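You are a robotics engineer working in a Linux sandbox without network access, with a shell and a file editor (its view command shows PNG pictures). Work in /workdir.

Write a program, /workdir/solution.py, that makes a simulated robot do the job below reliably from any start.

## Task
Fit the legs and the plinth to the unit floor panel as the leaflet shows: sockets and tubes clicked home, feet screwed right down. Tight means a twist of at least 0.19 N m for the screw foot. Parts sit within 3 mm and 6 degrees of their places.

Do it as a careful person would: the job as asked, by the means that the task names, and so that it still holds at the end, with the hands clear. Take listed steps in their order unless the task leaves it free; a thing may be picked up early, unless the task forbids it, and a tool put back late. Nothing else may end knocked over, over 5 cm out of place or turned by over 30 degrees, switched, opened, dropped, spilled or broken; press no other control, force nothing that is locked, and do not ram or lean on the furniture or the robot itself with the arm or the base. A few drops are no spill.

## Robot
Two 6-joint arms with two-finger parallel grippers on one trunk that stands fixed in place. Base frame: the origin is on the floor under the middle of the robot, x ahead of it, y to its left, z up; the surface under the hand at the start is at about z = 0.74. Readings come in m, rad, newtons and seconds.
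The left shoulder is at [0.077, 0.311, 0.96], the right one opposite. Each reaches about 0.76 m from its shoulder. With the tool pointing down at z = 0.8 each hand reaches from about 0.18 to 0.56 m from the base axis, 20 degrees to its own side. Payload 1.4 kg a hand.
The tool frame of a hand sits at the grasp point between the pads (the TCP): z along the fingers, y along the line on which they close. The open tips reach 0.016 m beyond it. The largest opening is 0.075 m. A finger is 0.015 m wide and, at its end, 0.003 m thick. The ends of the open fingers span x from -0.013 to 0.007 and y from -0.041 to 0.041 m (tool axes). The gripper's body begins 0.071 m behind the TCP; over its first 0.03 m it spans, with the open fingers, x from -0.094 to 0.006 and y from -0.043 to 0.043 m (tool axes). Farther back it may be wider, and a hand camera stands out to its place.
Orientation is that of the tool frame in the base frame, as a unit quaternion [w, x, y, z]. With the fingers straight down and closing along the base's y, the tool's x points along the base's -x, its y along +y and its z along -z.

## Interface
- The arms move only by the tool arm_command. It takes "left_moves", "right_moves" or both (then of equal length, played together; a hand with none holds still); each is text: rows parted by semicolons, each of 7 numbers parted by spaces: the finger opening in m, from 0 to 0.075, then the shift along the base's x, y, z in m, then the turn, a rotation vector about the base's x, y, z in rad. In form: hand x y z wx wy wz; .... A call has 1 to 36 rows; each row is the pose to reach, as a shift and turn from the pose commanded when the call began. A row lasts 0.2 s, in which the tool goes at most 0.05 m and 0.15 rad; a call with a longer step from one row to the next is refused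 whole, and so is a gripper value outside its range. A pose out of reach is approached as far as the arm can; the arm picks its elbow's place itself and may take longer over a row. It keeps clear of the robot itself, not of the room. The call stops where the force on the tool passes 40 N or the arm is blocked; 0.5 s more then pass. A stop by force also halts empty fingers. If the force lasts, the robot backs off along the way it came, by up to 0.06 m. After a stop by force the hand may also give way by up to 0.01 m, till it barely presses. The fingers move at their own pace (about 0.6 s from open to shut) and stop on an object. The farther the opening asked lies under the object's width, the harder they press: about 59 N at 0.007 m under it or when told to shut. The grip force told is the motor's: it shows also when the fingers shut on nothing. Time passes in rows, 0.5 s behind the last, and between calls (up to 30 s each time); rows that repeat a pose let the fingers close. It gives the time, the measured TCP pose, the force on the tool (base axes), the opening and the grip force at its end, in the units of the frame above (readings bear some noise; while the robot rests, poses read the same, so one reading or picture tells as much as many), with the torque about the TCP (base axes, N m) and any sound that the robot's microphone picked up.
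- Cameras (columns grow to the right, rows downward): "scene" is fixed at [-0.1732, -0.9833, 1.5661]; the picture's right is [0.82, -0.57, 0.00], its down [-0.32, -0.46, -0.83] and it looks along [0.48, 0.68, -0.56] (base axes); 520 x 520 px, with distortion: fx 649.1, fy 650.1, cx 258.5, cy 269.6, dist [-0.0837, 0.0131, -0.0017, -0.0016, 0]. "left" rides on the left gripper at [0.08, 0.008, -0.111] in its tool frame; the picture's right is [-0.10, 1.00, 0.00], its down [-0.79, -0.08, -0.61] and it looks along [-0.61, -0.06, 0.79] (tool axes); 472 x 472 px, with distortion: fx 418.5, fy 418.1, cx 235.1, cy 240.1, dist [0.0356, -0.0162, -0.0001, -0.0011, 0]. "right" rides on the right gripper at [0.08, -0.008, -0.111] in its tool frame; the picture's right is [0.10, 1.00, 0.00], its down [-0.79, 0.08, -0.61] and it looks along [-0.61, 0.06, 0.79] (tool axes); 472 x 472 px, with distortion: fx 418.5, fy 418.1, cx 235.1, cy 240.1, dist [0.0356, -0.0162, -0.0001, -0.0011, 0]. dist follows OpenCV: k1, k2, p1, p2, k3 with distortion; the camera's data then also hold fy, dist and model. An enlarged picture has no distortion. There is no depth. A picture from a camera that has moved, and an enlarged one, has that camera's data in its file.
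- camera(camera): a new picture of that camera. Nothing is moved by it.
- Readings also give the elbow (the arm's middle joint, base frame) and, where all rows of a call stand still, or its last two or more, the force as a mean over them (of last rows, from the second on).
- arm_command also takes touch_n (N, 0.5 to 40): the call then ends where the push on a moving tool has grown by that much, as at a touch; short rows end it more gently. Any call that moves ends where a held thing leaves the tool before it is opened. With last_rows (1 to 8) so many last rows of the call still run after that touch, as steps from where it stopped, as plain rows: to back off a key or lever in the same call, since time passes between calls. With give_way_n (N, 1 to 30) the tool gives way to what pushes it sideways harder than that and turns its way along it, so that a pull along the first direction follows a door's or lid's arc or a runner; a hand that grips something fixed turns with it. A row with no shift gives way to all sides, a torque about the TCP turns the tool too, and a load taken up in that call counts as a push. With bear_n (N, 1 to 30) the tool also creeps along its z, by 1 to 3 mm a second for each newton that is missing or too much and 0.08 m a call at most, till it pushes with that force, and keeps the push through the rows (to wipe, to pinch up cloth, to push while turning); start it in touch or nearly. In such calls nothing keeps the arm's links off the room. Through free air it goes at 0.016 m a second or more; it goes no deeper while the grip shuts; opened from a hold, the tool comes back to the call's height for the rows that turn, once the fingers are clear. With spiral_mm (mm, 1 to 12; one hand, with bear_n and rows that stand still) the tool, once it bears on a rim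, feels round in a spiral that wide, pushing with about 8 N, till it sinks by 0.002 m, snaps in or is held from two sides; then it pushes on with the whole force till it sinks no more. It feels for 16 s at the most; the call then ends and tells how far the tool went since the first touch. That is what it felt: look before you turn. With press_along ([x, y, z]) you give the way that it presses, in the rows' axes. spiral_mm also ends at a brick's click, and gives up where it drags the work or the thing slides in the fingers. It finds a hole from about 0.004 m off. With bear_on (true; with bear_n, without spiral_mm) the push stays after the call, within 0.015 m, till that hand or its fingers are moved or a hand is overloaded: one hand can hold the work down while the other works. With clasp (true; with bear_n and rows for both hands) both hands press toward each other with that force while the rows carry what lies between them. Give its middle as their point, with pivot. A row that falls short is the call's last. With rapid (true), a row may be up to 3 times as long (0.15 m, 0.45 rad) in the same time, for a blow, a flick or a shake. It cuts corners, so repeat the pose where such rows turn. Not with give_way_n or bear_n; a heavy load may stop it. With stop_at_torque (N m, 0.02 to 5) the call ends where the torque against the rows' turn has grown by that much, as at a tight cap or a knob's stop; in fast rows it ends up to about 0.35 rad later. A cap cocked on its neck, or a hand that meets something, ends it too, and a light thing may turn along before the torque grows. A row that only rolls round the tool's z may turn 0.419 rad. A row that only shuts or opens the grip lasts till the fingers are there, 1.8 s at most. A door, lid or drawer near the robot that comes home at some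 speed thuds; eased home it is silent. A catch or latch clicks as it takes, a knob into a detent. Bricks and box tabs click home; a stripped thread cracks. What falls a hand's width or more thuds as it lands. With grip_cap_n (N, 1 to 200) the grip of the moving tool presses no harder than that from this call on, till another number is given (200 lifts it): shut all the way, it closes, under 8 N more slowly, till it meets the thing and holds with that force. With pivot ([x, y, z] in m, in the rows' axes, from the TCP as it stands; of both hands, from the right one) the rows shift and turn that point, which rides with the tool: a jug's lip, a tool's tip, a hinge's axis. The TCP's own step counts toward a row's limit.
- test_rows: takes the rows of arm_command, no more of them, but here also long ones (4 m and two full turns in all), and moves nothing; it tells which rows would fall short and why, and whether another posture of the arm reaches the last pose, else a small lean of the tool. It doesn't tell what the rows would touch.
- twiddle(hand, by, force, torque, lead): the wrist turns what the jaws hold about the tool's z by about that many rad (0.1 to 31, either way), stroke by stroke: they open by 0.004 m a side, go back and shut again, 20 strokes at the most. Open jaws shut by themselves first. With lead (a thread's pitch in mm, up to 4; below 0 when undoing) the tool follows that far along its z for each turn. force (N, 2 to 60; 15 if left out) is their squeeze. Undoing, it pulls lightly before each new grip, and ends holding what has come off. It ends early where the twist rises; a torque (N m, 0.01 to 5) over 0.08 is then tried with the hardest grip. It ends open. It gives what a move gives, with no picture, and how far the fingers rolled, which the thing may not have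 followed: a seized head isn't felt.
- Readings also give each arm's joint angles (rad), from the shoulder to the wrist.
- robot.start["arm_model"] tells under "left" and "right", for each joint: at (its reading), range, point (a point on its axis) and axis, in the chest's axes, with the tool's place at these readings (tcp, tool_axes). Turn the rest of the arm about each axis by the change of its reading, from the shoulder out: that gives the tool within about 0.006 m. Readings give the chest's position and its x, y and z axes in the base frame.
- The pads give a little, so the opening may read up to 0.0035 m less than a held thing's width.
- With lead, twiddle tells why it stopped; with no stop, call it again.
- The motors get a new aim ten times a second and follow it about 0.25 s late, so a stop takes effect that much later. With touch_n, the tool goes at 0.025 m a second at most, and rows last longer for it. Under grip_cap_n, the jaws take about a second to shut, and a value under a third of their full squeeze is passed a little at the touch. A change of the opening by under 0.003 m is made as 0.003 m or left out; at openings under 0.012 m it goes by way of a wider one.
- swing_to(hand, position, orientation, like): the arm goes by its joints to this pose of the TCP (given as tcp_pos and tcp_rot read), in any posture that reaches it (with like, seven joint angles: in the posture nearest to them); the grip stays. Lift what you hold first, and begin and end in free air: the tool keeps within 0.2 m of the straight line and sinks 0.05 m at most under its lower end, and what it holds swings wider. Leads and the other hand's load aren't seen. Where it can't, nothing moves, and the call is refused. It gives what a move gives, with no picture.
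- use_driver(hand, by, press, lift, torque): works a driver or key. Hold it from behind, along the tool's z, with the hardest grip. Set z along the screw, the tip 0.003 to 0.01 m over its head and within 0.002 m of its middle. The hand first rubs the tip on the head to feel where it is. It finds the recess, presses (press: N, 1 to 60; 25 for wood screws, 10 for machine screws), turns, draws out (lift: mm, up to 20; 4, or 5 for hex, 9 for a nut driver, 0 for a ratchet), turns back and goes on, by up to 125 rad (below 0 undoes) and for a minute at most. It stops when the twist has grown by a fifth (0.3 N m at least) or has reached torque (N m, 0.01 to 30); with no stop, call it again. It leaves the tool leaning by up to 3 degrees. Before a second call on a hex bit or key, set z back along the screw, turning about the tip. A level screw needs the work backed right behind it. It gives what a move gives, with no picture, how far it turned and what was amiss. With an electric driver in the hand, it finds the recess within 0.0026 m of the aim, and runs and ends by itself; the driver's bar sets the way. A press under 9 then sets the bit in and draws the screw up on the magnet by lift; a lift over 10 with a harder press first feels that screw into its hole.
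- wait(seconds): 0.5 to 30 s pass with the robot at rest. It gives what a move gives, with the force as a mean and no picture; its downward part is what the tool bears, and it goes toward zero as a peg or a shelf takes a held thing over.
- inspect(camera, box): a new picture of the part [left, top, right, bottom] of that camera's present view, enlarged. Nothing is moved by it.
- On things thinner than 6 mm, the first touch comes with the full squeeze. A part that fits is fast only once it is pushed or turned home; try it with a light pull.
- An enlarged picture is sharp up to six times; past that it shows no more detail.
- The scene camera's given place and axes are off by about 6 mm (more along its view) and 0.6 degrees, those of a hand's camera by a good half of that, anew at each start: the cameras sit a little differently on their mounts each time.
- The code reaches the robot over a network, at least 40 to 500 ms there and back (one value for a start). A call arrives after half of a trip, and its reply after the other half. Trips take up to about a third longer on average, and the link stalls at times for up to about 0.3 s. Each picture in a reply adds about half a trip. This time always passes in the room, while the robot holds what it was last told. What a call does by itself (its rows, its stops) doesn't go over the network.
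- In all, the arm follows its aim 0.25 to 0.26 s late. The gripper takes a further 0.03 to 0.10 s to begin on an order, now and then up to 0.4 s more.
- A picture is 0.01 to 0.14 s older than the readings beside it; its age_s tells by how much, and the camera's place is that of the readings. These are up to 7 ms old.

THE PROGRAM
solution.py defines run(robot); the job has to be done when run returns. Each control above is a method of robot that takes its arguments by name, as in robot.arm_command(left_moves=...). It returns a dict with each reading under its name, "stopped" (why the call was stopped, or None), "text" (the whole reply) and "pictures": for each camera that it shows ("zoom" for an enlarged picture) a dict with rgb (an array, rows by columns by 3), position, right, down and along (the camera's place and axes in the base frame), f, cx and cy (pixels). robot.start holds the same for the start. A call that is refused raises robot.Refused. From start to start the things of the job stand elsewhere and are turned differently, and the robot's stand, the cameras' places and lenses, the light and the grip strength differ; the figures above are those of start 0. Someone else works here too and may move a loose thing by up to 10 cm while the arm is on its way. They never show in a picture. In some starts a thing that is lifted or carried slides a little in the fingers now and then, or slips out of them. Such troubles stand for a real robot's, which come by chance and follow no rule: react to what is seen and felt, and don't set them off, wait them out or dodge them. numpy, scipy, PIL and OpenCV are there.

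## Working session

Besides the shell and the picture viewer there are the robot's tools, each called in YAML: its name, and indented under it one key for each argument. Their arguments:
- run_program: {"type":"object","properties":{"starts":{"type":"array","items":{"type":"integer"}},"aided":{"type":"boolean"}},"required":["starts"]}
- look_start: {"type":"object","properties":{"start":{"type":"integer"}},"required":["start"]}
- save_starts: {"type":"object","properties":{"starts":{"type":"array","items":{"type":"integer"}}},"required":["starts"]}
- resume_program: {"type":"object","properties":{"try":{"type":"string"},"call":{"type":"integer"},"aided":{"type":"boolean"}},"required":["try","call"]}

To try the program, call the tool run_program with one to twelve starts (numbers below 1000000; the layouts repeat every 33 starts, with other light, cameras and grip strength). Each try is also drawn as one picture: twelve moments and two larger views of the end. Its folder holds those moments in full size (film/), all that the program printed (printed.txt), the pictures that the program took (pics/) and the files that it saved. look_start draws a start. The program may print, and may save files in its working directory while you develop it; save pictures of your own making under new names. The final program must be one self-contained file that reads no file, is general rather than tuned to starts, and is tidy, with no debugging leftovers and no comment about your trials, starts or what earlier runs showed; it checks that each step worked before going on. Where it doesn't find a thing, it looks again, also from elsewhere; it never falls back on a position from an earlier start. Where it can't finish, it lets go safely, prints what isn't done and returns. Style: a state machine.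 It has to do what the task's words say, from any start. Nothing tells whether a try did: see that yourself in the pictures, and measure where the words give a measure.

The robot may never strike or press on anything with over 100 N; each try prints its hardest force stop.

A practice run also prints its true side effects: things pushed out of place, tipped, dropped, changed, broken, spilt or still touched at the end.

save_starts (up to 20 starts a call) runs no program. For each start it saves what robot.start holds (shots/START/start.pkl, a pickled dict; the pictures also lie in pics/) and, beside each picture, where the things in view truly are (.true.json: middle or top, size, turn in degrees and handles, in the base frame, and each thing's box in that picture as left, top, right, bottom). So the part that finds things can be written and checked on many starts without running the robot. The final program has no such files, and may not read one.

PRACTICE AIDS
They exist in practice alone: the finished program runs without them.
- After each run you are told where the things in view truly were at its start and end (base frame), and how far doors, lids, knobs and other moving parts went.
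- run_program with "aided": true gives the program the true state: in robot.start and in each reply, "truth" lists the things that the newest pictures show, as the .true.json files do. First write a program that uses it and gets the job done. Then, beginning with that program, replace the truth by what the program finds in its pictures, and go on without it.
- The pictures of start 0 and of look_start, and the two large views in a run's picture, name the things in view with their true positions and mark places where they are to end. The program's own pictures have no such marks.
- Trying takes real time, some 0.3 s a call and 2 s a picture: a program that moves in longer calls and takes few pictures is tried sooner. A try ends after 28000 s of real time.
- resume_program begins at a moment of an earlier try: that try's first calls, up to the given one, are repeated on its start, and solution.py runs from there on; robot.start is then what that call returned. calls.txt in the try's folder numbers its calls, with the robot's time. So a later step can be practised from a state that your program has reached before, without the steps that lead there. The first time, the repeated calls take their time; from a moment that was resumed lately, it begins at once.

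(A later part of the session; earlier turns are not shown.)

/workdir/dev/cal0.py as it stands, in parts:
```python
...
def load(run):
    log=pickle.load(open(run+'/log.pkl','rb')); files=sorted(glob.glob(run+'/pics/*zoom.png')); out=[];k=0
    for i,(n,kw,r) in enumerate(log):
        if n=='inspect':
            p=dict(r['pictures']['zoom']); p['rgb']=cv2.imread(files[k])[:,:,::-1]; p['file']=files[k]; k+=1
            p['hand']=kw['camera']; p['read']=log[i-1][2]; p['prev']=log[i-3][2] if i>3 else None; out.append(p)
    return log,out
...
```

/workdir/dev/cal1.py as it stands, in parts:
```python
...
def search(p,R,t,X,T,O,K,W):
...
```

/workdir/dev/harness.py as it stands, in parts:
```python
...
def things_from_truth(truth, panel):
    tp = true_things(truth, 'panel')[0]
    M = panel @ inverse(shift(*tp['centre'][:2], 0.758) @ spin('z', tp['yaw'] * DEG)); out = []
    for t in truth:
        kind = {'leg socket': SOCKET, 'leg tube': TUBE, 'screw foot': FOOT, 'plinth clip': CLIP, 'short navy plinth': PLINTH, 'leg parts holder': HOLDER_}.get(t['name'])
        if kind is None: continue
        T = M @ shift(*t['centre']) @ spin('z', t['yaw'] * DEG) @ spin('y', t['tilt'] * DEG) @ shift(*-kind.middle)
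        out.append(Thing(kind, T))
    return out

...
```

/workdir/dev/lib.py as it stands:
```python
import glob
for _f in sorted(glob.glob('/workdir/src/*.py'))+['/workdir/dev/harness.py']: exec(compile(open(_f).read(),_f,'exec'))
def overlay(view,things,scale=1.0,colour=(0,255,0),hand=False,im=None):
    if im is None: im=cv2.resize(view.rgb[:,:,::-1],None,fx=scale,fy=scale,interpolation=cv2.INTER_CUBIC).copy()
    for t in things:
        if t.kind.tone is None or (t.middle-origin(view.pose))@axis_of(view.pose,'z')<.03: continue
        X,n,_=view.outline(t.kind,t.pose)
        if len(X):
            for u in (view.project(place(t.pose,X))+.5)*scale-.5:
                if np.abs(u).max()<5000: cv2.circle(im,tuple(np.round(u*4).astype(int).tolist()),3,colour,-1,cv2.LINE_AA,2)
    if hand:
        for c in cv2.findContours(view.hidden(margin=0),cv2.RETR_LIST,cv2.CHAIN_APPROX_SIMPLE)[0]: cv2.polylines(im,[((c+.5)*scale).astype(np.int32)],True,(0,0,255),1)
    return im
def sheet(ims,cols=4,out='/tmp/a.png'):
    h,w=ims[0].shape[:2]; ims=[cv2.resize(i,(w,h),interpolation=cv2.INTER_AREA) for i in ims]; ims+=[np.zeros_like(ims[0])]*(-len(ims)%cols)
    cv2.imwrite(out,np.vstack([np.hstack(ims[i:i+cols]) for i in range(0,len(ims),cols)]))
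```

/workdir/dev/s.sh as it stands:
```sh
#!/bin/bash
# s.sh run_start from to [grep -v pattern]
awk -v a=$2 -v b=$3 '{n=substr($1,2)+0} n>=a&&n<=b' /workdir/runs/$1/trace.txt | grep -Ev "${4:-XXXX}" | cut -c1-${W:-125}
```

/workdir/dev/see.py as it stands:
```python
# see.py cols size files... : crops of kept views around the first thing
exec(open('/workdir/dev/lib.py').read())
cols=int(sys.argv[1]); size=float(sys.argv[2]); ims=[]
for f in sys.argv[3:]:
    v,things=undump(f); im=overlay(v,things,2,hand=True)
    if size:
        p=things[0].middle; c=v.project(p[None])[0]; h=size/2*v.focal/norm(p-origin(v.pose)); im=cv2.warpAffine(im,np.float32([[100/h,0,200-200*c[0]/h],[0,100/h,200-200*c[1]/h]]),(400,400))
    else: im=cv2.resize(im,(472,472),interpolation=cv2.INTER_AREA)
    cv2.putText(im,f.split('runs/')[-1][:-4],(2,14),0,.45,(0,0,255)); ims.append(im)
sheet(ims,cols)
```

View /tmp/a.png

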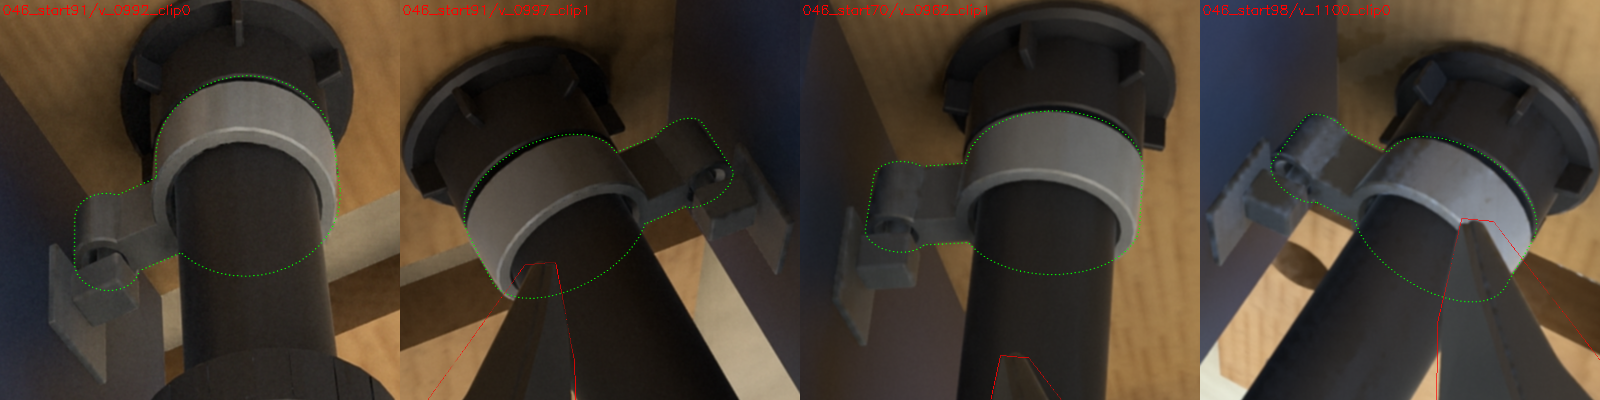

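```bash
cd /workdir && awk '/CARRY/{f=1} f' runs/046_start93/trace.txt | grep -vE "settle|  leg |find_panel|former|clasped|carried" | sed 's/ panel \[.*//; s/short navy //' | cut -c1-150 | head -120
```

```text
[887 1856s] CARRY right x0.15 h0.086 t68 m25>25 blind0.2 | left x-0.14 h0.077 t64 m30>30 blind0.2 cost 4.8 z0.91 rest
[890 1895s]   board right [-2.  0. -3.  1. 10.  3.] 154 0.7000
[892 1900s]   board left [-2. -3. -4.  2.  7.  1.] 164 0.6700
[895 1909s]   shut [(0.0248, 0.026, array([ 0., -1.,  0., -1., -2., -1.])), (0.0283, 0.0285, array([ 5.,  0.,  2., -2., -9.,  7.]))]
[898 1911s]   TRUE plinth [-0.   1.9 -0.4] yaw -86 tilt 0
[913 1941s]   board left [ 1. -1. -5.  3.  0. -7.] 194 0.7900
[914 1941s]   board right [ 0.  1. -2.  9.  2. -8.] 175 0.7200
[929 1974s]   clip 0 3.2000 0.9600 109 [39.  44.4] 109
[930 1974s]   TRUE plinth clip [-0.8 -2.   0. ] yaw 4 tilt 0
[933 1979s]   clip 1 1.5000 0.6800 78 [18.5 22. ] 78
[934 1979s]   TRUE plinth clip [-0.5  0.3  0. ] yaw 1 tilt 0
[936 1985s]   relocate plinth [ 2.  2.  0. -2. -5.  3.] 135 0.9800
[936 1985s] CARRY left x-0.01 h0.110 t20 m0>0 blind1.0 cost 4.8 z0.91 final
[939 1994s]   board left [ -5. -10.  -1.  -7.  39.  -5.] 99 0.7000
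[943 2001s]   shut [(0.0157, 0.016, array([-1.,  1.,  1.,  4.,  2.,  2.]))]
[946 2003s]   TRUE plinth [-3.7 -3.3 -0. ] yaw -75 tilt 0
[967 2051s]   board right [ 5. -5.  3. -3. -1. -8.] 59 0.6400
[969 2058s]   board right [ 7. -4.  1. -2. -4.  1.] 61 0.9400
[969 2058s]   eyes [ 2.3 -0.2  1.6  0.1 -0. ] [1.5 0.8 0.8 1.1 1. ] pins off [[4.3, 7.9, 13.4], [3.3, 7.7, 15.4]]
[970 2058s]   TRUE plinth [ 0.1  7.  28. ] yaw 0 tilt 1
[973 2074s]   board right [-0.  1. -2.  4.  3. -3.] 89 0.6700
[975 2086s]   board right [-1. -0. -4.  4.  1. -2.] 61 0.8200
[975 2086s]   eyes [ 1.3 -0.6  1.5 -1.8  1.5] [1.2 0.6 1.1 1.2 1.4] pins off [[0.6, 5.1, 5.2], [-0.5, 5.5, 4.2]]
[976 2086s]   TRUE plinth [-3.6  3.7 20. ] yaw 0 tilt 0
[981 2094s]   peck 0 [0. 0.] [[-9.9, 1.6, -10.6], [-11.0, 1.5, -16.4]] [False False]
[987 2104s]   peck 0 [0. 0.] [[-2.3, -0.6, -13.7], [-3.4, 0.4, -15.6]] [ True  True]
[995 2120s]   pin 0 right [-3.7  0.4 -0. ] [0.3 0.1 0. ] 123 0.9400
[996 2120s]   TRUE plinth [-4.3 -0.4 -0. ] yaw 1 tilt 0
[998 2126s]   pin 1 right [-3.2  1.3 -0. ] [ 0.5  0.3 -0.2] 71 0.7600
[999 2126s]   TRUE plinth [-4.3 -0.4 -0. ] yaw 1 tilt 0
[999 2126s] SETBACK check_plinth the plinth is not at its seat
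[1070 2275s] survey 20 0 missing [('plinth', 0)]
[1074 2285s]   clip 0 6.4000 0.5200 44 [21.5 26.2] 44
[1075 2285s]   TRUE plinth clip [-0.2 -1.   1. ] yaw 5 tilt 5
[1078 2290s]   clip 1 6.1000 0.7800 65 [25. 30.] 59
[1079 2290s]   TRUE plinth clip [-0.7  1.3  0. ] yaw 5 tilt 0
[1081 2297s]   relocate plinth [-0.  1. -1. 17.  2.  6.] 93 0.9000
[1081 2297s] CARRY left x-0.00 h0.111 t10 m0>0 blind1.0 cost 4.7 z0.80 final
[1084 2306s]   board left [ 4.  1. -2. -3. -5. -1.] 104 0.8100
[1086 2310s]   shut [(0.0157, 0.016, array([-0.,  0., -2.,  1.,  5., -2.]))]
[1089 2313s]   TRUE plinth [-0.2  0.9  1.4] yaw 1 tilt 0
[1094 2328s]   board right [-1.  3.  4.  1.  9.  2.] 106 0.7000
[1094 2328s] SETBACK hang_plinth no free way for the right arm
[1097 2340s]   board right [-1. -0.  3. -4. 14. -3.] 108 0.6700
[1099 2348s]   board right [ 4.  2.  0. -2. 12.  7.] 76 0.8300
[1099 2348s]   eyes [ 1.4 -1.7  2.3 -0.8  0.3] [1.3 0.7 1.  1.  1.1] pins off [[6.3, 14.3, 12.8], [6.1, 14.5, 12.2]]
[1100 2348s]   TRUE plinth [ 0.5 13.1 27. ] yaw 0 tilt 0
[1104 2362s]   board right [-1. -1.  2.  0. -3. -8.] 115 0.7100
[1106 2369s]   board right [ 1.  0. -1.  2. -5.  2.] 66 0.8500
[1106 2369s]   eyes [ 1.3 -1.7  1.9 -0.8  1.1] [1.1 0.7 0.9 1.3 1.1] pins off [[-0.2, 3.2, 7.0], [-0.4, 3.4, 6.6]]
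[1107 2369s]   TRUE plinth [-5.5  1.5 21. ] yaw 0 tilt 0
[1109 2373s]   peck 0 [0. 0.] [[-5.2, 2.7, -1.0], [-5.4, 3.2, -3.3]] [False False]
[1115 2383s]   peck 0 [0. 0.] [[0.3, -0.2, -7.0], [0.0, 4.3, -8.0]] [ True  True]
[1123 2398s]   pin 0 right [-3.3 -1.9  0.1] [-0.1 -0.1  0. ] 44 0.3000
[1124 2398s]   TRUE plinth [-1.6 14.9  3. ] yaw 2 tilt 24
[1124 2398s] SETBACK check_plinth the plinth is not at its seat
[1175 2499s] survey 20 0 missing [('plinth', 1)]
[1178 2507s]   clip 0 2.7000 0.5300 63 [17. 20.] 19
[1179 2507s]   TRUE plinth clip [ 0.  -0.9  3. ] yaw 0 tilt 6
[1182 2512s]   clip 1 6.0000 0.5400 63 [19.  22.2] 58
[1183 2512s]   TRUE plinth clip [0.4 0.4 1. ] yaw 4 tilt 5
[1186 2523s]   relocate plinth [-3. -1.  0. -1. -8. -0.] 52 0.2700
[1186 2523s] SETBACK check_clips the plinth is not where it was
[1235 2619s] survey 18 0 missing [('plinth', 5)]
[1238 2626s]   clip 0 2.5000 0.5200 59 [26.  29.2] 59
[1239 2626s]   TRUE plinth clip [-0.  -0.9  3. ] yaw 0 tilt 6
[1242 2631s]   clip 1 6.3000 0.6500 78 [24.5 29.2] 78
[1243 2631s]   TRUE plinth clip [0.5 0.4 1. ] yaw 4 tilt 5
[1246 2642s]   relocate plinth [ -5.  -7.   3. -25.  11.  24.] 76 0.5200
[1246 2642s] CARRY left x-0.00 h0.111 t10 m0>0 blind1.0 cost 4.7 z0.80 final
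[1249 2651s]   board left [  2.   2.  -7.  -8.  -5. -19.] 110 0.7200
[1251 2655s]   shut [(0.0157, 0.016, array([  1., -17.,   2., -60.,  -2.,   4.]))]
[1254 2657s]   TRUE plinth [  1.6 -17.1   3.7] yaw 3 tilt 11
[1255 2660s]   ! arm_command stopped in row 7 (left hand): the held thing left the tool; the commanded pose is now the measured one | stopped in row 7
[1255 2660s] SETBACK take_plinth a part slipped out of the left hand
[1324 2808s] survey 18 0 missing [('plinth', 2)]
[1328 2822s]   clip 0 6.5000 0.7500 62 [27.  29.2] 62
[1329 2822s]   TRUE plinth clip [-0.2 -1.   1. ] yaw 6 tilt 1
[1332 2828s]   clip 1 54.1000 0.7900 68 [23. 27.] 19
[1333 2828s]   TRUE plinth clip [-0.7 -0.6  0. ] yaw 56 tilt 0
[1335 2836s]   relocate plinth [  6.  10.   1.   9. -14. -44.] 45 0.3500
[1335 2836s] CARRY left x-0.00 h0.111 t10 m0>0 blind1.0 cost 4.7 z0.80 rest
[1338 2845s]   board left [ 1. 11.  7. -4.  1.  8.] 27 0.2000
[1338 2845s] SETBACK take_plinth the plinth is not where it was
[1384 2926s] survey 19 0 missing [('plinth', 2)]
[1387 2935s]   clip 0 6.6000 0.6100 67 [20. 22.] 67
[1388 2935s]   TRUE plinth clip [-0.2 -1.   1. ] yaw 6 tilt 1
[1391 2941s]   clip 1 54.3000 0.8700 59 [19. 19.] 59
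[1392 2941s]   TRUE plinth clip [-0.7 -0.5  0. ] yaw 56 tilt 0
[1395 2951s]   relocate plinth [  -2.  -26.    9. -150.    9.   10.] 132 0.9200
[1395 2951s] CARRY left x-0.00 h0.111 t10 m0>0 blind1.0 cost 4.7 z0.80 rest
[1398 2960s]   board left [  2.   0.  -5. -59.  -3. -12.] 138 0.9000
[1400 2965s]   shut [(0.0157, 0.016, array([ -1.,  -6.,   2., -16.,   3.,  -4.]))]
[1403 2967s]   TRUE plinth [-2.7 -1.1 -1.8] yaw 2 tilt 12
[1420 2995s]   clip 0 6.8000 0.7700 87 [26. 28.] 87
[1421 2995s]   TRUE plinth clip [-0.  -1.9  0. ] yaw 6 tilt 0
[1425 3005s]   clip 1 54.0000 0.8200 88 [25.5 31.2] 88
[1426 3005s]   TRUE plinth clip [-0.7 -0.6  0. ] yaw 56 tilt 0
[1428 3012s]   relocate plinth [-2.  1. -0. 21. -1. -7.] 127 0.9000
[1428 3012s] SETBACK turn_clip the clip cannot be reached
[1429 3023s] END ['plinth 1'] 8 setbacks
[1429 3023s] cpu 257.1400
```

```bash
cd /workdir && for d in runs/046_start* runs/039_start*; do echo -n "${d: -11} "; awk '/CARRY/{f=1} f' $d/trace.txt | grep -E "peck" | sed 's/.*peck//; s/ \+/ /g; s/\[\[/|/; s/[][,]//g; s/True/T/g; s/False/F/g' | head -6 | tr '\n' ';'; echo; done; dev/s.sh 046_start93 976 1000 "board|TRUE" | cut -c1-130
```

```text
046_start69  0 0. 0. |0.2 -2.8 -11.9 -0.3 -2.7 -12.1  T T;
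046_start70  0 0. 0. |0.6 -4.0 -11.1 0.4 -3.6 -9.1  T T; 0 0. 0. |0.8 0.4 -13.7 -2.0 -0.2 -14.7  T T;
046_start74  0 0. 0. |0.2 -2.3 -12.6 2.7 -2.4 -12.8  T T;
046_start78  0 0. 0. |-3.3 -1.4 -11.4 -4.8 -0.7 -12.8  T T; 0 0. 0. |-1.1 -0.6 -12.6 -0.9 -1.2 -13.1  T T; 0 0. 0. |-3.1 -0.0 -13.0 -1.9 0.4 -15.7  T T;
046_start81  0 0. 0. |-1.2 -2.5 -11.7 0.3 -2.2 -12.8  T T;
046_start85 
046_start89  0 0. 0. |-0.8 -1.9 -13.0 1.5 -1.9 -13.9  T T;
046_start91  0 0. 0. |-3.1 -0.1 -6.6 -8.5 -1.7 1.6  T F; 1 0. 0. |5.6 -1.6 -16.1 0.4 -0.3 -13.4  T T;
046_start92  0 0. 0. |0.5 -1.6 -12.7 -0.1 -1.6 -13.3  T T;
046_start93  0 0. 0. |-9.9 1.6 -10.6 -11.0 1.5 -16.4 F F; 0 0. 0. |-2.3 -0.6 -13.7 -3.4 0.4 -15.6  T T; 0 0. 0. |-5.2 2.7 -1.0 -5.4 3.2 -3.3 F F; 0 0. 0. |0.3 -0.2 -7.0 0.0 4.3 -8.0  T T;
046_start95  0 0. 0. |-1.3 0.7 -11.6 -0.2 -0.4 -13.4  T T;
046_start98  0 0. 0. |0.3 -1.1 -10.9 -2.3 -1.1 -6.2  T T;
039_start36  0 0. 0. |-4.4 -2.3 -9.2 -4.6 -0.9 -13.4  T T;
039_start37 
039_start41 
039_start45 
039_start48  0 0. 0. |-0.3 -0.8 -11.5 -0.9 -1.5 -12.5  T T;
039_start52  0 0. 0. |0.9 -1.2 -13.5 0.0 -0.5 -12.2  T T;
039_start56 
039_start58  0 0. 0. |-0.7 -4.7 -10.5 1.5 -1.6 -2.3  T F; 1 0. 0. |-2.4 -3.4 -11.7 -0.2 3.3 -3.4  T F; 1 0. 0. |-2.7 -2.7 -10.8 -0.4 2.3 -3.0  T F; 1  0. -0.5 |-2.9 -2.9 -9.8 -0.7 0.5 -3.1  T F; 1  1. -1. |-2.7 -1.7 -8.1 -0.4 0.8 -3.3  T F; 1  1. -1.5 |-1.8 -3.7 -8.2 0.5 -1.6 -2.8  T F;
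039_start59  0 0. 0. |-2.0 -3.4 -13.2 -2.8 -2.8 -13.3  T T;
039_start60 
039_start62  0 0. 0. |0.7 -2.4 -13.4 2.9 -1.2 -12.4  T T;
039_start65  0 0. 0. |1.9 -1.9 -12.5 6.9 -0.5 -3.6  T F; 1 0. 0. |-2.8 -3.5 -12.9 2.4 -1.9 -13.5  T T;
[977 2088s]   settle [-1.2 -0.7 -3.1  5.   3.3  0.5] [0.0157]
[978 2089s]   settle [ 0.5  2.6  1.  -3.1 -0.1  2.7] [0.0157]
[979 2091s]   settle [ 0.3 -0.9  2.3 -1.1 -4.4 -3. ] [0.0157]
[981 2094s]   peck 0 [0. 0.] [[-9.9, 1.6, -10.6], [-11.0, 1.5, -16.4]] [False False]
[983 2098s]   settle [-1.8  1.9 -1.8  1.3  2.3  3.3] [0.0157]
[984 2099s]   settle [ 0.7 -2.4  0.8 -2.9 -3.4 -3.7] [0.0157]
[985 2100s]   settle [ 0.6 -0.5  0.7  0.2 -2.4 -0.2] [0.0157]
[987 2104s]   peck 0 [0. 0.] [[-2.3, -0.6, -13.7], [-3.4, 0.4, -15.6]] [ True  True]
[995 2120s]   leg 0 [ 1.   2.7  0.6  0.5 -0.  -0. ] 28 0.4400
[995 2120s]   pin 0 right [-3.7  0.4 -0. ] [0.3 0.1 0. ] 123 0.9400
[998 2126s]   leg 1 [-0.8 -0.6 -0.5 -1.5 -5.7 -0. ] 27 0.2900
[998 2126s]   pin 1 right [-3.2  1.3 -0. ] [ 0.5  0.3 -0.2] 71 0.7600
[999 2126s] SETBACK check_plinth the plinth is not at its seat
```

```bash
cd /workdir && awk '/CARRY/{f=1} f' runs/046_start78/trace.txt | grep -vE "settle|  leg |find_panel|former|clasped|carried|clip|relocate|shut" | sed 's/ panel \[.*//; s/short navy //' | cut -c1-130 | head -100
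```

```text
[835 1645s] CARRY right x0.14 h0.077 t64 m35>35 blind0.2 | left x-0.15 h0.100 t72 m25>25 blind0.3 cost 5.6 z0.91 rest
[838 1684s]   board right [-1.  0. -0. -1. 17. -2.] 150 0.6100
[840 1690s]   board left [ 2. -3. -3. -3. 13.  5.] 113 0.7900
[848 1702s]   TRUE plinth [1.3 0.7 1.7] yaw -80 tilt 0
[863 1728s]   board left [  3.  -2.  -4.   2.   6. -14.] 172 0.8000
[864 1728s]   board right [  1.   1.  -1.   8.   3. -15.] 174 0.7200
[885 1775s] CARRY left x-0.01 h0.109 t35 m0>0 blind1.0 cost 5.1 z0.91 final
[888 1785s]   board left [ -6.  -0.  -2.   1.   2. -13.] 57 0.4400
[894 1793s]   TRUE plinth [-5.6  1.8 -0.8] yaw -74 tilt 0
[916 1842s]   ! arm_command None | right hand out of reach, approached as far as the arm can: row 23 (row 23: the arm can't take t
[918 1844s]   slid? [-11.  -6. -48.  -0.  -0. -80.] 0 0.0000 near 0 0.0000
[918 1844s]   board right [0. 0. 0. 0. 0. 0.] 0 0.0000
[919 1849s]   ! arm_command None | right hand out of reach, approached as far as the arm can: row 8 (row 8: joint 4 at its end (1 
[920 1849s]   slid? [ -7.  11. -48.  -0.  -0. -80.] 0 0.0000 near 0 0.0000
[920 1849s]   board right [0. 0. 0. 0. 0. 0.] 0 0.0000
[920 1849s] SETBACK hang_plinth the plinth has shifted in the fingers
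[923 1857s]   board right [-0. -7.  0. -0. -2. -7.] 109 0.6300
[923 1857s] SETBACK hang_plinth no place to look from
[926 1890s]   board right [-1. -7.  2.  6. -8. -1.] 94 0.7100
[926 1890s] SETBACK hang_plinth no place to look from
[990 2031s] survey 20 0 missing [('plinth', 0)]
[1001 2055s] CARRY left x-0.01 h0.110 t20 m0>0 blind1.0 cost 4.9 z0.80 final
[1004 2065s]   board left [  5.   1.  -3. -13.  14.  16.] 102 0.7400
[1011 2074s]   TRUE plinth [-0.2  1.5  1.9] yaw 0 tilt 1
[1017 2086s]   board right [-2.  1.  2. -2. 17.  1.] 115 0.6200
[1019 2093s]   board right [ 2.  1.  1.  1. 13. 11.] 83 0.9100
[1019 2093s]   eyes [ 0.   0.2  1.6  0.9 -0.1] [1.3 0.7 1.  1.  0.8] pins off [[1.5, 13.0, 13.7], [-0.0, 13.4, 12.7]]
[1020 2093s]   TRUE plinth [-0.9 12.8 27. ] yaw 0 tilt 0
[1021 2095s] SETBACK hang_plinth no free way for the right arm
[1026 2113s]   board right [-1.  2. -1.  1.  4. -5.] 126 0.8100
[1028 2120s]   board right [-4.  1.  1. 28. -6.  3.] 79 0.8400
[1028 2120s]   eyes [-0.3  0.   0.7  1.2 -0.1] [1.3 0.8 1.  1.  1.5] pins off [[-1.7, 12.6, 14.8], [-3.2, 11.3, 15.7]]
[1029 2120s]   TRUE plinth [-2.9 12.5 27. ] yaw 0 tilt 1
[1034 2132s]   board right [  3.   0.  -1. -15.  -3.  -4.] 116 0.7800
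[1036 2141s]   board right [ 5.  1. -3.  3. -7. -1.] 49 0.8600
[1036 2141s]   eyes [-0.4  1.   0.4  0.5  0.9] [1.2 0.6 0.9 1.1 1. ] pins off [[3.9, 4.3, 4.1], [2.4, 5.4, 4.5]]
[1037 2141s]   TRUE plinth [ 0.5  3.9 19. ] yaw 1 tilt 1
[1042 2149s]   peck 0 [0. 0.] [[-3.3, -1.4, -11.4], [-4.8, -0.7, -12.8]] [ True  True]
[1050 2165s]   pin 0 right [-7.1  0.2 -0. ] [ 0.2  0.2 -0. ] 148 0.9300
[1051 2165s]   TRUE plinth [-7.9 -0.4 -0. ] yaw 1 tilt 0
[1053 2172s]   pin 1 right [-7.9 -0.3 -0. ] [ 1.2 -0.3  0.2] 75 0.8100
[1054 2172s]   TRUE plinth [-7.9 -0.4 -0. ] yaw 1 tilt 0
[1064 2193s]   STRAIGHT left x-0.15 h0.111 t40 m0>0 blind0.0 cost 0.7 z0.76 rest
[1067 2203s]   board left [ 6. -1. -1. -9.  5.  6.] 98 0.5500
[1072 2216s]   pin 1 right [-7.  -2.1  0. ] [0.3 0.3 0.1] 101 0.8200
[1073 2216s]   TRUE plinth [-7.8 -1.4 -0. ] yaw 0 tilt 0
[1076 2221s] SETBACK nudge_plinth the plinth is not at its seat
[1127 2310s] survey 20 0 missing [('plinth', 0)]
[1138 2331s] CARRY left x-0.01 h0.110 t20 m0>0 blind1.0 cost 4.8 z0.80 final
[1141 2342s]   board left [  4.  -0.  -2.  -2.  -2. -12.] 107 0.8100
[1148 2350s]   TRUE plinth [-1.8 -0.9  0.6] yaw 1 tilt 0
[1154 2362s]   board right [-2. -2.  2. -4. -3. -8.] 135 0.6600
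[1156 2372s]   board right [ 2. -3.  1.  1.  8.  7.] 82 0.9300
[1156 2372s]   eyes [-0.6 -1.7  3.5 -1.4  1.2] [1.1 0.7 1.2 0.9 0.8] pins off [[5.9, 12.2, 12.1], [6.1, 11.8, 13.0]]
[1157 2372s]   TRUE plinth [-3.4  9.4 28. ] yaw 0 tilt 0
[1160 2385s]   board right [-2. -0.  1.  4. -1. -3.] 91 0.7200
[1162 2392s]   board right [ 5.  1. -2. -5. -6. -3.] 56 0.9300
[1162 2392s]   eyes [ 0.6  0.4  0.6  0.2 -1.1] [1.5 0.7 1.1 1.1 1.2] pins off [[0.1, 3.2, 10.8], [0.3, 3.7, 11.2]]
[1163 2392s]   TRUE plinth [-7.3  1.7 24. ] yaw 0 tilt 0
[1168 2400s]   peck 0 [0. 0.] [[-1.1, -0.6, -12.6], [-0.9, -1.2, -13.1]] [ True  True]
[1176 2418s]   pin 0 right [-4.   0.6 -0. ] [ 0.5  0.  -0.4] 151 0.9500
[1177 2418s]   TRUE plinth [-4.8 -0.9 -0. ] yaw 0 tilt 0
[1179 2422s]   pin 1 right [-4.4 -9.6 -0.3] [ 0.3  0.5 -0.2] 83 0.6400
[1180 2422s]   TRUE plinth [-4.8 -0.9 -0. ] yaw 0 tilt 0
[1188 2435s] SETBACK check_plinth the plinth is not at its seat with its pins in the eyes
[1235 2520s] survey 19 0 missing [('plinth', 1)]
[1246 2541s] CARRY left x-0.01 h0.110 t20 m0>0 blind1.0 cost 4.8 z0.80 final
[1249 2549s]   board left [  8. -11.  -2. -37.  12.   1.] 83 0.7400
[1254 2556s]   TRUE plinth [-0.9 -8.3  1.9] yaw 0 tilt 0
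[1259 2566s]   board right [-1. -7.  5.  1.  3. -4.] 113 0.6200
[1261 2576s]   board right [ 2. -5.  3.  2.  9.  6.] 75 0.8400
[1261 2576s]   eyes [-1.2  1.1  2.9  1.6  1.4] [1.2 0.7 1.3 1.  1. ] pins off [[8.4, 7.0, 15.8], [9.6, 7.7, 16.3]]
[1262 2576s]   TRUE plinth [ 0.3  4.9 31. ] yaw 0 tilt 0
[1268 2600s]   board right [ -3.   1.  -1.   8.  -3. -15.] 111 0.8200
[1270 2608s]   board right [-3.  1. -2.  0.  2.  7.] 52 0.9600
[1270 2608s]   eyes [-0.7  1.   0.6  2.4  0.7] [1.  1.  0.9 1.  1. ] pins off [[-3.7, 4.9, 7.4], [-2.5, 4.4, 5.4]]
[1271 2608s]   TRUE plinth [-9.6  3.4 20. ] yaw 0 tilt 0
[1273 2612s]   peck 0 [0. 0.] [[-3.1, -0.0, -13.0], [-1.9, 0.4, -15.7]] [ True  True]
[1281 2629s]   pin 0 right [-2.2  0.8 -0. ] [0.3 0.  0.1] 122 1.0000
[1282 2629s]   TRUE plinth [-3.   0.4 -0. ] yaw 1 tilt 0
[1284 2636s]   pin 1 right [-1.8 -0.3  0. ] [0.  0.1 0.2] 89 0.8100
[1285 2636s]   TRUE plinth [-3.   0.4 -0. ] yaw 1 tilt 0
[1293 2648s]   STRAIGHT left x-0.15 h0.111 t40 m0>0 blind0.0 cost 0.7 z0.76 rest
[1296 2658s]   board left [ 3.  3.  1. -7.  2. 13.] 95 0.5600
[1303 2674s]   pin 1 right [-1.7 -0.4 -0. ] [-0.   0.3  0.2] 81 0.8200
[1304 2674s]   TRUE plinth [-3.   0.4 -0. ] yaw 1 tilt 0
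[1306 2675s]   pin 1 right [-1.2 -0.3  0. ] [0.1 0.3 0.2] 81 0.8200
[1307 2675s]   TRUE plinth [-3.   0.4 -0. ] yaw 1 tilt 0
[1309 2677s]   pin 1 right [-1.6  1.9  0. ] [-0.1  0.6  0.1] 65 0.6600
[1310 2677s]   TRUE plinth [-2.   0.5 -0. ] yaw 1 tilt 0
[1312 2679s]   pin 1 right [0.1 0.5 0. ] [-0.1  0.6  0.1] 64 0.6600
[1313 2679s]   TRUE plinth [ 0.1 -0.2 -0. ] yaw 1 tilt 0
[1319 2694s]   pin 0 right [0.5 1.  0. ] [ 0.  -0.1  0. ] 104 0.9900
[1320 2694s]   TRUE plinth [ 0.1 -0.2 -0. ] yaw 1 tilt 0
[1322 2700s]   pin 1 right [ 0.9  0.8 -0. ] [0.  0.3 0.3] 93 0.7800
[1323 2700s]   TRUE plinth [ 0.1 -0.2 -0. ] yaw 1 tilt 0
[1334 2726s] END [] 6 setbacks
[1334 2726s] cpu 330.0727
```

```bash
cd /workdir && dev/s.sh 046_start70 812 850 "board|find_panel|former" | sed 's/ panel \[.*//; s/short navy //' | cut -c1-130; cat dev/jl.py | head -20; python3 dev/jl.py 046_start78 914 921; python3 - <<'EOF'
import pickle
log=pickle.load(open('/workdir/runs/046_start78/log.pkl','rb'))
for k in (915,918): print([l for l in log[k][2]['text'].split('\n') if 'reach' in l])
EOF
sed -n 113,134p src/50_planner.py; grep -c "out of reach" runs/046_start*/trace.txt | tr '\n' ' '
```

```text
[813 1617s]   leg 0 [  4.1  -4.9  -0.5 -13.1   0.8   0. ] 37 0.4100
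[813 1617s]   leg 1 [-2.8 -1.6  0.8 -2.5  2.8  0. ] 30 0.3300
[813 1617s]   eyes [0.8 3.4 2.9 0.  0. ] [3.6 0.7 1.  5.  5. ] pins off [[1.8, 10.2, 6.4], [1.5, 12.0, 14.2]]
[814 1617s]   TRUE plinth [ 1.1 15.8 25. ] yaw -1 tilt 2
[815 1620s]   settle [-1.9  0.2  0.7 -5.5  4.3 -4.9] [0.0223, 0.0239]
[817 1620s]   leg 0 [ 0.4 -0.6  0.  -2.  -1.1 -0. ] 45 0.4300
[817 1620s]   leg 1 [ -2.3 -12.   -3.3 -15.7   5.2   0.1] 80 0.7100
[817 1620s]   eyes [ 8.2 -0.7  0.8 -0.1 -4.9] [1.7 0.6 0.9 0.5 0.7] pins off [[-7.2, 4.2, 6.3], [-7.4, -0.8, 13.4]]
[818 1620s]   TRUE plinth [ 0.5  3.7 21. ] yaw -1 tilt 1
[819 1623s]   settle [ -2.4  -1.8   1.  -11.4   3.9   2.1] [0.0223, 0.0235]
[820 1625s]   settle [ 1.7 -1.   1.3 -7.4 -6.2  5.1] [0.0225, 0.0235]
[821 1626s]   settle [ 1.8  1.1  1.4  0.9 -4.4 -0.1] [0.0225, 0.0232]
[823 1629s]   peck 0 [0. 0.] [[0.6, -4.0, -11.1], [0.4, -3.6, -9.1]] [ True  True]
[832 1648s]   leg 0 [-3.5  3.4 -0.3  5.7 -0.1 -0. ] 37 0.4200
[832 1648s]   pin 0 left [ 9.5 -1.7  0.1] [-0.5 -1.   0.4] 131 0.9600
[833 1648s]   TRUE plinth [ 9.7 -2.  -0. ] yaw 1 tilt 0
[836 1657s]   leg 1 [-1.2  1.5  0.  -4.1 -3.6 -0. ] 40 0.4300
[836 1657s]   pin 1 right [10.9  0.5 -0. ] [-0.  -0.4  0.4] 167 0.9800
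[837 1657s]   TRUE plinth [ 9.7 -2.  -0. ] yaw 1 tilt 0
[840 1661s]   leg 0 [-6.   5.   1.7  5.3 -0.3  0. ] 173 0.6800
[840 1661s]   clip 0 4.4000 0.5400 33 [16.  18.2] 16
[841 1661s]   TRUE plinth clip [-1.2 -1.6  0. ] yaw 5 tilt 0
[845 1673s]   leg 1 [-3.  -1.9 -0.1 -7.8 -0.5  0. ] 157 0.5700
[845 1673s]   clip 1 9.1000 0.4100 32 [18. 19.] 18
[846 1673s]   TRUE plinth clip [ 0.9 -1.2  0. ] yaw 2 tilt 0
[846 1673s] SETBACK check_plinth the plinth is not at its seat with its pins in the eyes
# jl.py run_start from to hand: joint readings
import pickle,sys,numpy as np,re
np.set_printoptions(precision=3,suppress=True,linewidth=200)
L=pickle.load(open(f'/workdir/runs/{sys.argv[1]}/log.pkl','rb'))
n0=int(re.match(r'\[(\d+)',open(f'/workdir/runs/{sys.argv[1]}/trace.txt').readlines()[-1]).group(1))-len(L)
h=sys.argv[4]
for i in range(int(sys.argv[2]),int(sys.argv[3])+1):
    name,kw,d=L[i-1-n0]
    if h+'_moves' in kw: print(i,np.array(d[h+'_joint angles']),np.array(d[h+'_tcp_pos']),d[h+'_force'],np.array(kw[h+'_moves'].split(';')[-1].split(),float)[1:])
["right hand out of reach, approached as far as the arm can: row 23 (row 23: the arm can't take that pose from this posture; short by 0.015 m and 0.035 rad)"]
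['right hand out of reach, approached as far as the arm can: row 8 (row 8: joint 4 at its end (1 is at the shoulder); short by 0.028 m and 0.052 rad)']
            return joint_line(arm, [start, tops[0][i], tops[1][j], goal])
    for _ in range(60):
        i, j = CHANCE.integers(0, 4, 2)
        via = np.clip((tops[0][4] + tops[1][4]) / 2 + CHANCE.normal(0, 0.35, 6), LOWEST + 0.15, HIGHEST - 0.15)
        if is_clear([start, tops[0][i], via, tops[1][j], goal]):
            return joint_line(arm, [start, tops[0][i], via, tops[1][j], goal])
    return None


def viewpoints(arm, points, distances, things, count=1500, pixel=(0.0, -0.15), margin=0.03):
    """Free postures, drawn by lot, whose hand camera looks at one of the points."""
    aims = np.atleast_2d(points)[CHANCE.integers(0, len(np.atleast_2d(points)), count)]
    bearing = np.arctan2(aims[:, 1] - arm.base[1], aims[:, 0] - arm.base[0])
    tools = (pointing(bearing + CHANCE.uniform(-0.9, 0.9, count), CHANCE.uniform(-0.5, 0.7, count))
             @ spin("z", CHANCE.uniform(-1.3, 1.3, count)))
    cameras = tools @ arm.mount
    sights = cameras[:, :3, :3] @ np.append(pixel, 1)
    tools = moved(tools, aims - sights * CHANCE.uniform(*distances, (count, 1)) - origin(cameras))
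    joints, room = arm.solve(tools)
    apart = np.minimum(*(norm((origin(poses) - arm.base)[:, :2]) for poses in (tools, tools @ arm.mount)))
    joints = joints[(room > 0.08) & (apart > 0.13)]
    return joints[clearance(arm, joints, things, load=arm.load) > margin]
runs/046_start69/trace.txt:1 runs/046_start70/trace.txt:0 runs/046_start74/trace.txt:2 runs/046_start78/trace.txt:2 runs/046_start81/trace.txt:0 runs/046_start85/trace.txt:1 runs/046_start89/trace.txt:0 runs/046_start91/trace.txt:0 runs/046_start92/trace.txt:6 runs/046_start93/trace.txt:0 runs/046_start95/trace.txt:2 runs/046_start98/trace.txt:2 Traceback (most recent call last):
  File "/workdir/dev/jl.py", line 6, in <module>
    h=sys.argv[4]
      ~~~~~~~~^^^
IndexError: list index out of range
```

```bash
cd /workdir && python3 dev/jl.py 046_start78 912 923 right; grep -h -B1 "out of reach" runs/046_start{69,74,85,92,95,98}/trace.txt | cut -c1-210 | grep -v "^--" | awk 'NR<30'; python3 dev/see.py 4 0.3 runs/046_start70/v_0816_boardl.pkl runs/046_start70/v_0817_leg0.pkl runs/046_start70/v_0817_boardr.pkl runs/046_start70/v_0817_leg1.pkl
```

```text
916 [ 0.604 -0.592  0.     1.042  1.25   0.806  0.867] [ 0.056 -0.133  1.375] [0.2, -0.6, 4.5] [-0.025  0.431 -0.048  0.252 -0.347  0.383]
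917 [ 0.583 -0.744  0.     1.257  1.342  0.84   0.681] [ 0.047 -0.151  1.314] [-1.1, -0.2, 3.4] [-0.005 -0.018 -0.067 -0.157 -0.036 -0.047]
919 [ 1.756 -0.545  0.     0.834  1.55   2.049  0.846] [ 0.085 -0.177  1.347] [-1.2, -1.8, 2.8] [ 0.331  0.045 -0.373 -0.405  0.289 -0.243]
922 [1.241 0.183 0.    1.986 0.614 2.105 1.389] [0.228 0.044 0.904] [-0.4, 0.4, 2.2] [ 0.137  0.215 -0.456 -0.669  0.396 -0.816]
[811 1605s]   check [0.29 0.21 0.67] 160.8000 True
[812 1606s]   ! arm_command None | left hand out of reach, approached as far as the arm can: row 1 (row 1: the arm can't take that pose from this posture; short by 0.0 m and 0.07 rad)
[483 972s]   lowered -1.4000 [-10.4   5.3   0.9]
[484 974s]   ! arm_command None | left hand out of reach, approached as far as the arm can: row 1 (row 1: the arm can't take that pose from this posture; short by 0.0 m and 0.052 rad)
[683 1431s]   stroke 123 of 0 False [ 0.   -0.01  0.12] [-3.6  3.1 -1.1]
[684 1433s]   ! arm_command None | right hand out of reach, approached as far as the arm can: row 1 (row 1: the arm can't take that pose from this posture; short by 0.0 m and 0.052 rad)
[876 1739s]   check [-0.28 -0.88  0.6 ] 144.7000 True
[878 1742s]   ! arm_command None | left hand out of reach, approached as far as the arm can: row 6 (row 6: joint 4 at its end (1 is at the shoulder); short by 0.009 m and 0.0 rad)
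[285 492s]   in hand [-0.5 -3.5  0.6 -8.3  2.8  3.8] 59 0.8800
[286 497s]   ! arm_command None | right hand out of reach, approached as far as the arm can: row 20 (row 20: joint 4 at its end (1 is at the shoulder); short by 0.004 m and 0.017 rad)
[565 1038s]   stroke 133 of 0 False [-0.03 -0.04  0.14] [-4.5  3.4  0.9]
[566 1040s]   ! arm_command None | right hand out of reach, approached as far as the arm can: row 1 (row 1: the arm can't take that pose from this posture; short by 0.0 m and 0.052 rad)
[570 1052s]   stroke 132 of 133 False [-0.49  0.34  0.18] [-3.1  4.2 -0.2]
[571 1054s]   ! arm_command None | right hand out of reach, approached as far as the arm can: row 1 (row 1: the arm can't take that pose from this posture; short by 0.0 m and 0.052 rad)
[576 1068s]   stroke 131 of 264 False [-0.72  0.87  0.19] [-2.3  1.5  0.2]
[577 1069s]   ! arm_command None | right hand out of reach, approached as far as the arm can: row 1 (row 1: the arm can't take that pose from this posture; short by 0.0 m and 0.052 rad)
[583 1084s]   stroke 131 of 395 False [-0.67  0.62  0.16] [-0.9  1.   0.3]
[584 1085s]   ! arm_command None | right hand out of reach, approached as far as the arm can: row 1 (row 1: the arm can't take that pose from this posture; short by 0.0 m and 0.052 rad)
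[614 1162s]   check [-0.12  0.19  0.47] 31.0000 True
[615 1163s]   ! arm_command None | right hand out of reach, approached as far as the arm can: row 1 (row 1: the arm can't take that pose from this posture; short by 0.0 m and 0.052 rad)
[344 654s]   reach [-0.3  0.7  0.1  2.   1.4 -2.2]
[367 697s]   ! arm_command None | right hand out of reach, approached as far as the arm can: row 25 (row 25: the arm would meet the robot's body; short by 0.011 m and 0.052 rad)
[909 1908s]   check [-0.19  0.28  0.47] 158.8000 True
[910 1910s]   ! arm_command None | right hand out of reach, approached as far as the arm can: row 1 (row 1: the arm can't take that pose from this posture; short by 0.0 m and 0.07 rad)
[526 986s]   stroke 153 of 0 False [ 0.08 -0.16  0.12] [ 0.  -0.8 -2.8]
[527 987s]   ! arm_command None | left hand out of reach, approached as far as the arm can: row 1 (row 1: the arm can't take that pose from this posture; short by 0.0 m and 0.052 rad)
[540 1034s]   stroke 153 of 461 False [ 0.07 -0.02  0.12] [ 1.5 -2.4 -2.1]
[541 1036s]   ! arm_command None | left hand out of reach, approached as far as the arm can: row 1 (row 1: the arm can't take that pose from this posture; short by 0.0 m and 0.052 rad)
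```

View /tmp/a.png

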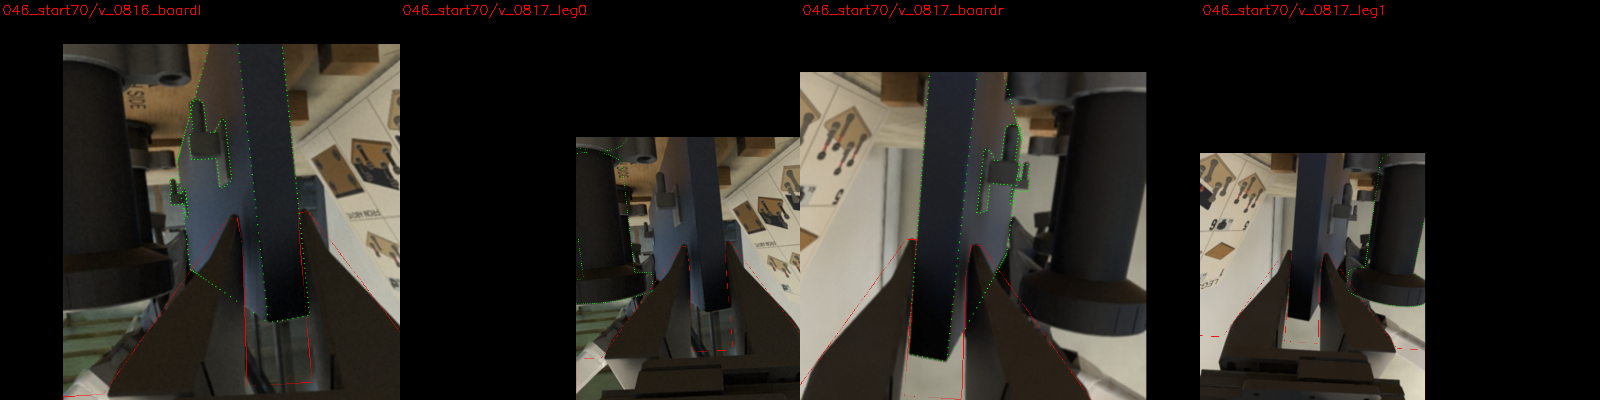

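```bash
cd /workdir && cat > /tmp/t.py <<'EOF'
import glob,re,numpy as np
for d in sorted(glob.glob('runs/046_start*')+glob.glob('runs/039_start*')):
    L=open(d+'/trace.txt').read().split('\n'); turn={0:0,1:0}; out=[]; two=True
    for i,l in enumerate(L):
        m=re.search(r'  clip (\d) (\S+)',l)
        if m: turn[int(m[1])]=float(m[2])
        if 'CARRY' in l: two='|' in l
        if '  eyes' in l and 'TRUE' in L[i+1]:
            est=np.array(re.search(r'eyes \[(.*?)\]',l)[1].split(),float); sd=float(re.search(r'\] \[(.*?)\]',l[l.index('eyes'):])[1].split()[0])
            off=np.array(eval(l.split('pins off')[1])); tr=np.array(re.search(r'plinth \[(.*?)\]',L[i+1])[1].split(),float)
            eo=-37*np.mean([np.sin(np.radians(t)) for t in turn.values()])
            err=tr-(off.mean(0)+(eo,0,13.7))
            out.append(f"{'2' if two else '1'}h est{est[0]:.0f}±{sd:.0f} true{est[0]-err[0]:.0f} ey{err[1]:.0f} ez{err[2]:.0f}")
    if out: print(d[-11:],' | '.join(out[:4]))
EOF
python3 /tmp/t.py
```

```text
039_start36 2h est2±2 true-1 ey-2 ez1 | 2h est-3±2 true-0 ey-0 ez1
039_start48 2h est2±2 true-0 ey-1 ez0 | 2h est-2±2 true-2 ey-2 ez0
039_start52 2h est-1±2 true-4 ey1 ez1 | 2h est-1±2 true-4 ey-2 ez1
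039_start58 2h est-4±2 true2 ey3 ez-30 | 2h est1±2 true1 ey3 ez-12 | 2h est1±2 true-3 ey2 ez-6
039_start59 2h est-0±2 true-1 ey-1 ez-0 | 2h est2±1 true-1 ey1 ez1
039_start62 2h est-4±2 true-1 ey-1 ez0 | 2h est-0±2 true1 ey-1 ez2
039_start65 2h est-1±2 true-3 ey4 ez1 | 2h est0±5 true-2 ey3 ez1
046_start69 2h est-1±2 true1 ey-1 ez0 | 2h est-0±2 true1 ey-1 ez1
046_start70 2h est1±4 true0 ey5 ez1 | 2h est8±2 true-1 ey2 ez-3 | 2h est1±2 true-0 ey-3 ez5 | 2h est0±2 true2 ey-2 ez1
046_start74 2h est2±2 true1 ey-2 ez1 | 2h est0±1 true4 ey-0 ez-1
046_start78 1h est0±1 true1 ey-0 ez0 | 1h est-0±1 true-1 ey1 ez-2 | 1h est-0±1 true1 ey-1 ez1 | 1h est-1±1 true2 ey-3 ez2
046_start81 2h est2±2 true-3 ey-1 ez-0 | 2h est-0±2 true-2 ey-2 ez1
046_start89 2h est0±2 true-2 ey-1 ez1 | 2h est-0±2 true-5 ey-1 ez1
046_start91 2h est-2±2 true-1 ey-1 ez-0 | 2h est-1±2 true-1 ey-1 ez3
046_start92 2h est-2±2 true-4 ey1 ez0 | 2h est-2±2 true-5 ey0 ez-1
046_start93 1h est2±2 true4 ey-1 ez-0 | 1h est1±1 true3 ey-2 ez2 | 1h est1±1 true3 ey-1 ez1 | 1h est1±1 true2 ey-2 ez0
046_start95 2h est1±2 true-2 ey-1 ez1 | 2h est-2±2 true-2 ey-2 ez-0
046_start98 2h est1±2 true-0 ey-1 ez-0 | 2h est1±2 true-0 ey1 ez2
```

```bash
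cd /workdir && python3 dev/jl.py 046_start93 985 991 left | cut -c1-170; python3 dev/jl.py 046_start93 1113 1119 left | cut -c1-170; cat > /tmp/t.py <<'EOF'
import pickle,numpy as np
log=pickle.load(open('/workdir/runs/046_start93/log.pkl','rb'))
for k in range(1107,1122):
    for t in log[k-1][2].get('truth') or []:
        if 'navy' in t['name']: print(k,log[k-1][0],t['centre'],t['yaw'],t['tilt'])
EOF
python3 /tmp/t.py
```

```text
985 [0.354 0.469 0.    1.593 0.756 1.667 0.269] [0.455 0.158 0.891] [-7.1, 2.7, -5.3] [ 0.003  0.012 -0.001  0.018 -0.003  0.022]
986 [0.351 0.469 0.    1.593 0.756 1.665 0.267] [0.456 0.159 0.891] [-7.3, 2.3, -5.7] [-0.001 -0.001 -0.001 -0.01   0.006 -0.015]
987 [0.356 0.497 0.    1.641 0.691 1.663 0.269] [0.454 0.158 0.869] [0.4, 0.4, -0.8] [-0.011 -0.    -0.034  0.01   0.036 -0.003]
988 [0.351 0.497 0.    1.621 0.705 1.665 0.267] [0.457 0.159 0.874] [-1.1, 0.0, -5.5] [ 0.013  0.     0.027 -0.008 -0.061 -0.008]
989 [0.356 0.513 0.    1.623 0.703 1.662 0.265] [0.454 0.157 0.867] [5.4, -0.4, 7.7] [-0.018 -0.002 -0.038  0.022  0.081 -0.02 ]
990 [0.358 0.513 0.    1.623 0.705 1.662 0.265] [0.454 0.157 0.867] [1.9, 0.5, 5.1] [-0.003  0.001  0.001  0.005  0.013 -0.   ]
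991 [0.356 0.513 0.    1.623 0.705 1.663 0.267] [0.454 0.158 0.867] [0.2, 0.2, 0.0] [0. 0. 0. 0. 0. 0.]
1113 [0.332 0.621 0.    1.375 0.995 1.627 0.258] [0.452 0.163 0.884] [-8.6, 1.3, -5.2] [ 0.008  0.008  0.009  0.004 -0.008  0.019]
1114 [0.33  0.621 0.    1.36  0.997 1.62  0.269] [0.456 0.161 0.887] [-6.3, 1.1, -3.8] [ 0.004 -0.008  0.004 -0.044 -0.018  0.029]
1115 [0.335 0.637 0.    1.403 0.949 1.62  0.269] [0.453 0.159 0.871] [2.1, -0.9, 6.6] [-0.014 -0.001 -0.035  0.033  0.043 -0.042]
1116 [0.332 0.639 0.    1.398 0.953 1.623 0.272] [0.454 0.161 0.872] [-9.9, 2.8, -2.8] [ 0.018 -0.     0.014 -0.008 -0.056  0.038]
1117 [0.332 0.639 0.    1.4   0.951 1.623 0.272] [0.454 0.161 0.871] [-0.4, 0.0, 8.3] [-0.014  0.007 -0.025  0.025  0.061 -0.013]
1118 [0.332 0.639 0.    1.4   0.953 1.623 0.271] [0.454 0.161 0.871] [-1.6, 0.6, 6.2] [-0.006  0.002  0.006  0.007  0.019 -0.   ]
1119 [0.333 0.644 0.    1.401 0.953 1.632 0.271] [0.453 0.163 0.868] [0.5, 0.0, 2.0] [0. 0. 0. 0. 0. 0.]
1107 inspect [0.453, 0.153, 0.839] -5.0 0
1108 arm_command [0.453, 0.151, 0.839] -4.0 1
1109 arm_command [0.449, 0.153, 0.829] -4.0 0
1110 arm_command [0.445, 0.154, 0.839] -5.0 0
1111 arm_command [0.453, 0.154, 0.843] -4.0 1
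1112 arm_command [0.452, 0.151, 0.838] -4.0 1
1113 arm_command [0.452, 0.154, 0.837] -4.0 0
1114 arm_command [0.456, 0.152, 0.841] -3.0 1
1115 arm_command [0.455, 0.153, 0.825] -3.0 3
1116 arm_command [0.456, 0.153, 0.825] -3.0 2
1117 arm_command [0.456, 0.153, 0.825] -3.0 3
1118 arm_command [0.456, 0.153, 0.825] -3.0 3
1119 arm_command [0.456, 0.157, 0.824] -4.0 6
1120 arm_command [0.458, 0.166, 0.821] -3.0 24
1121 arm_command [0.458, 0.166, 0.821] -3.0 24
```

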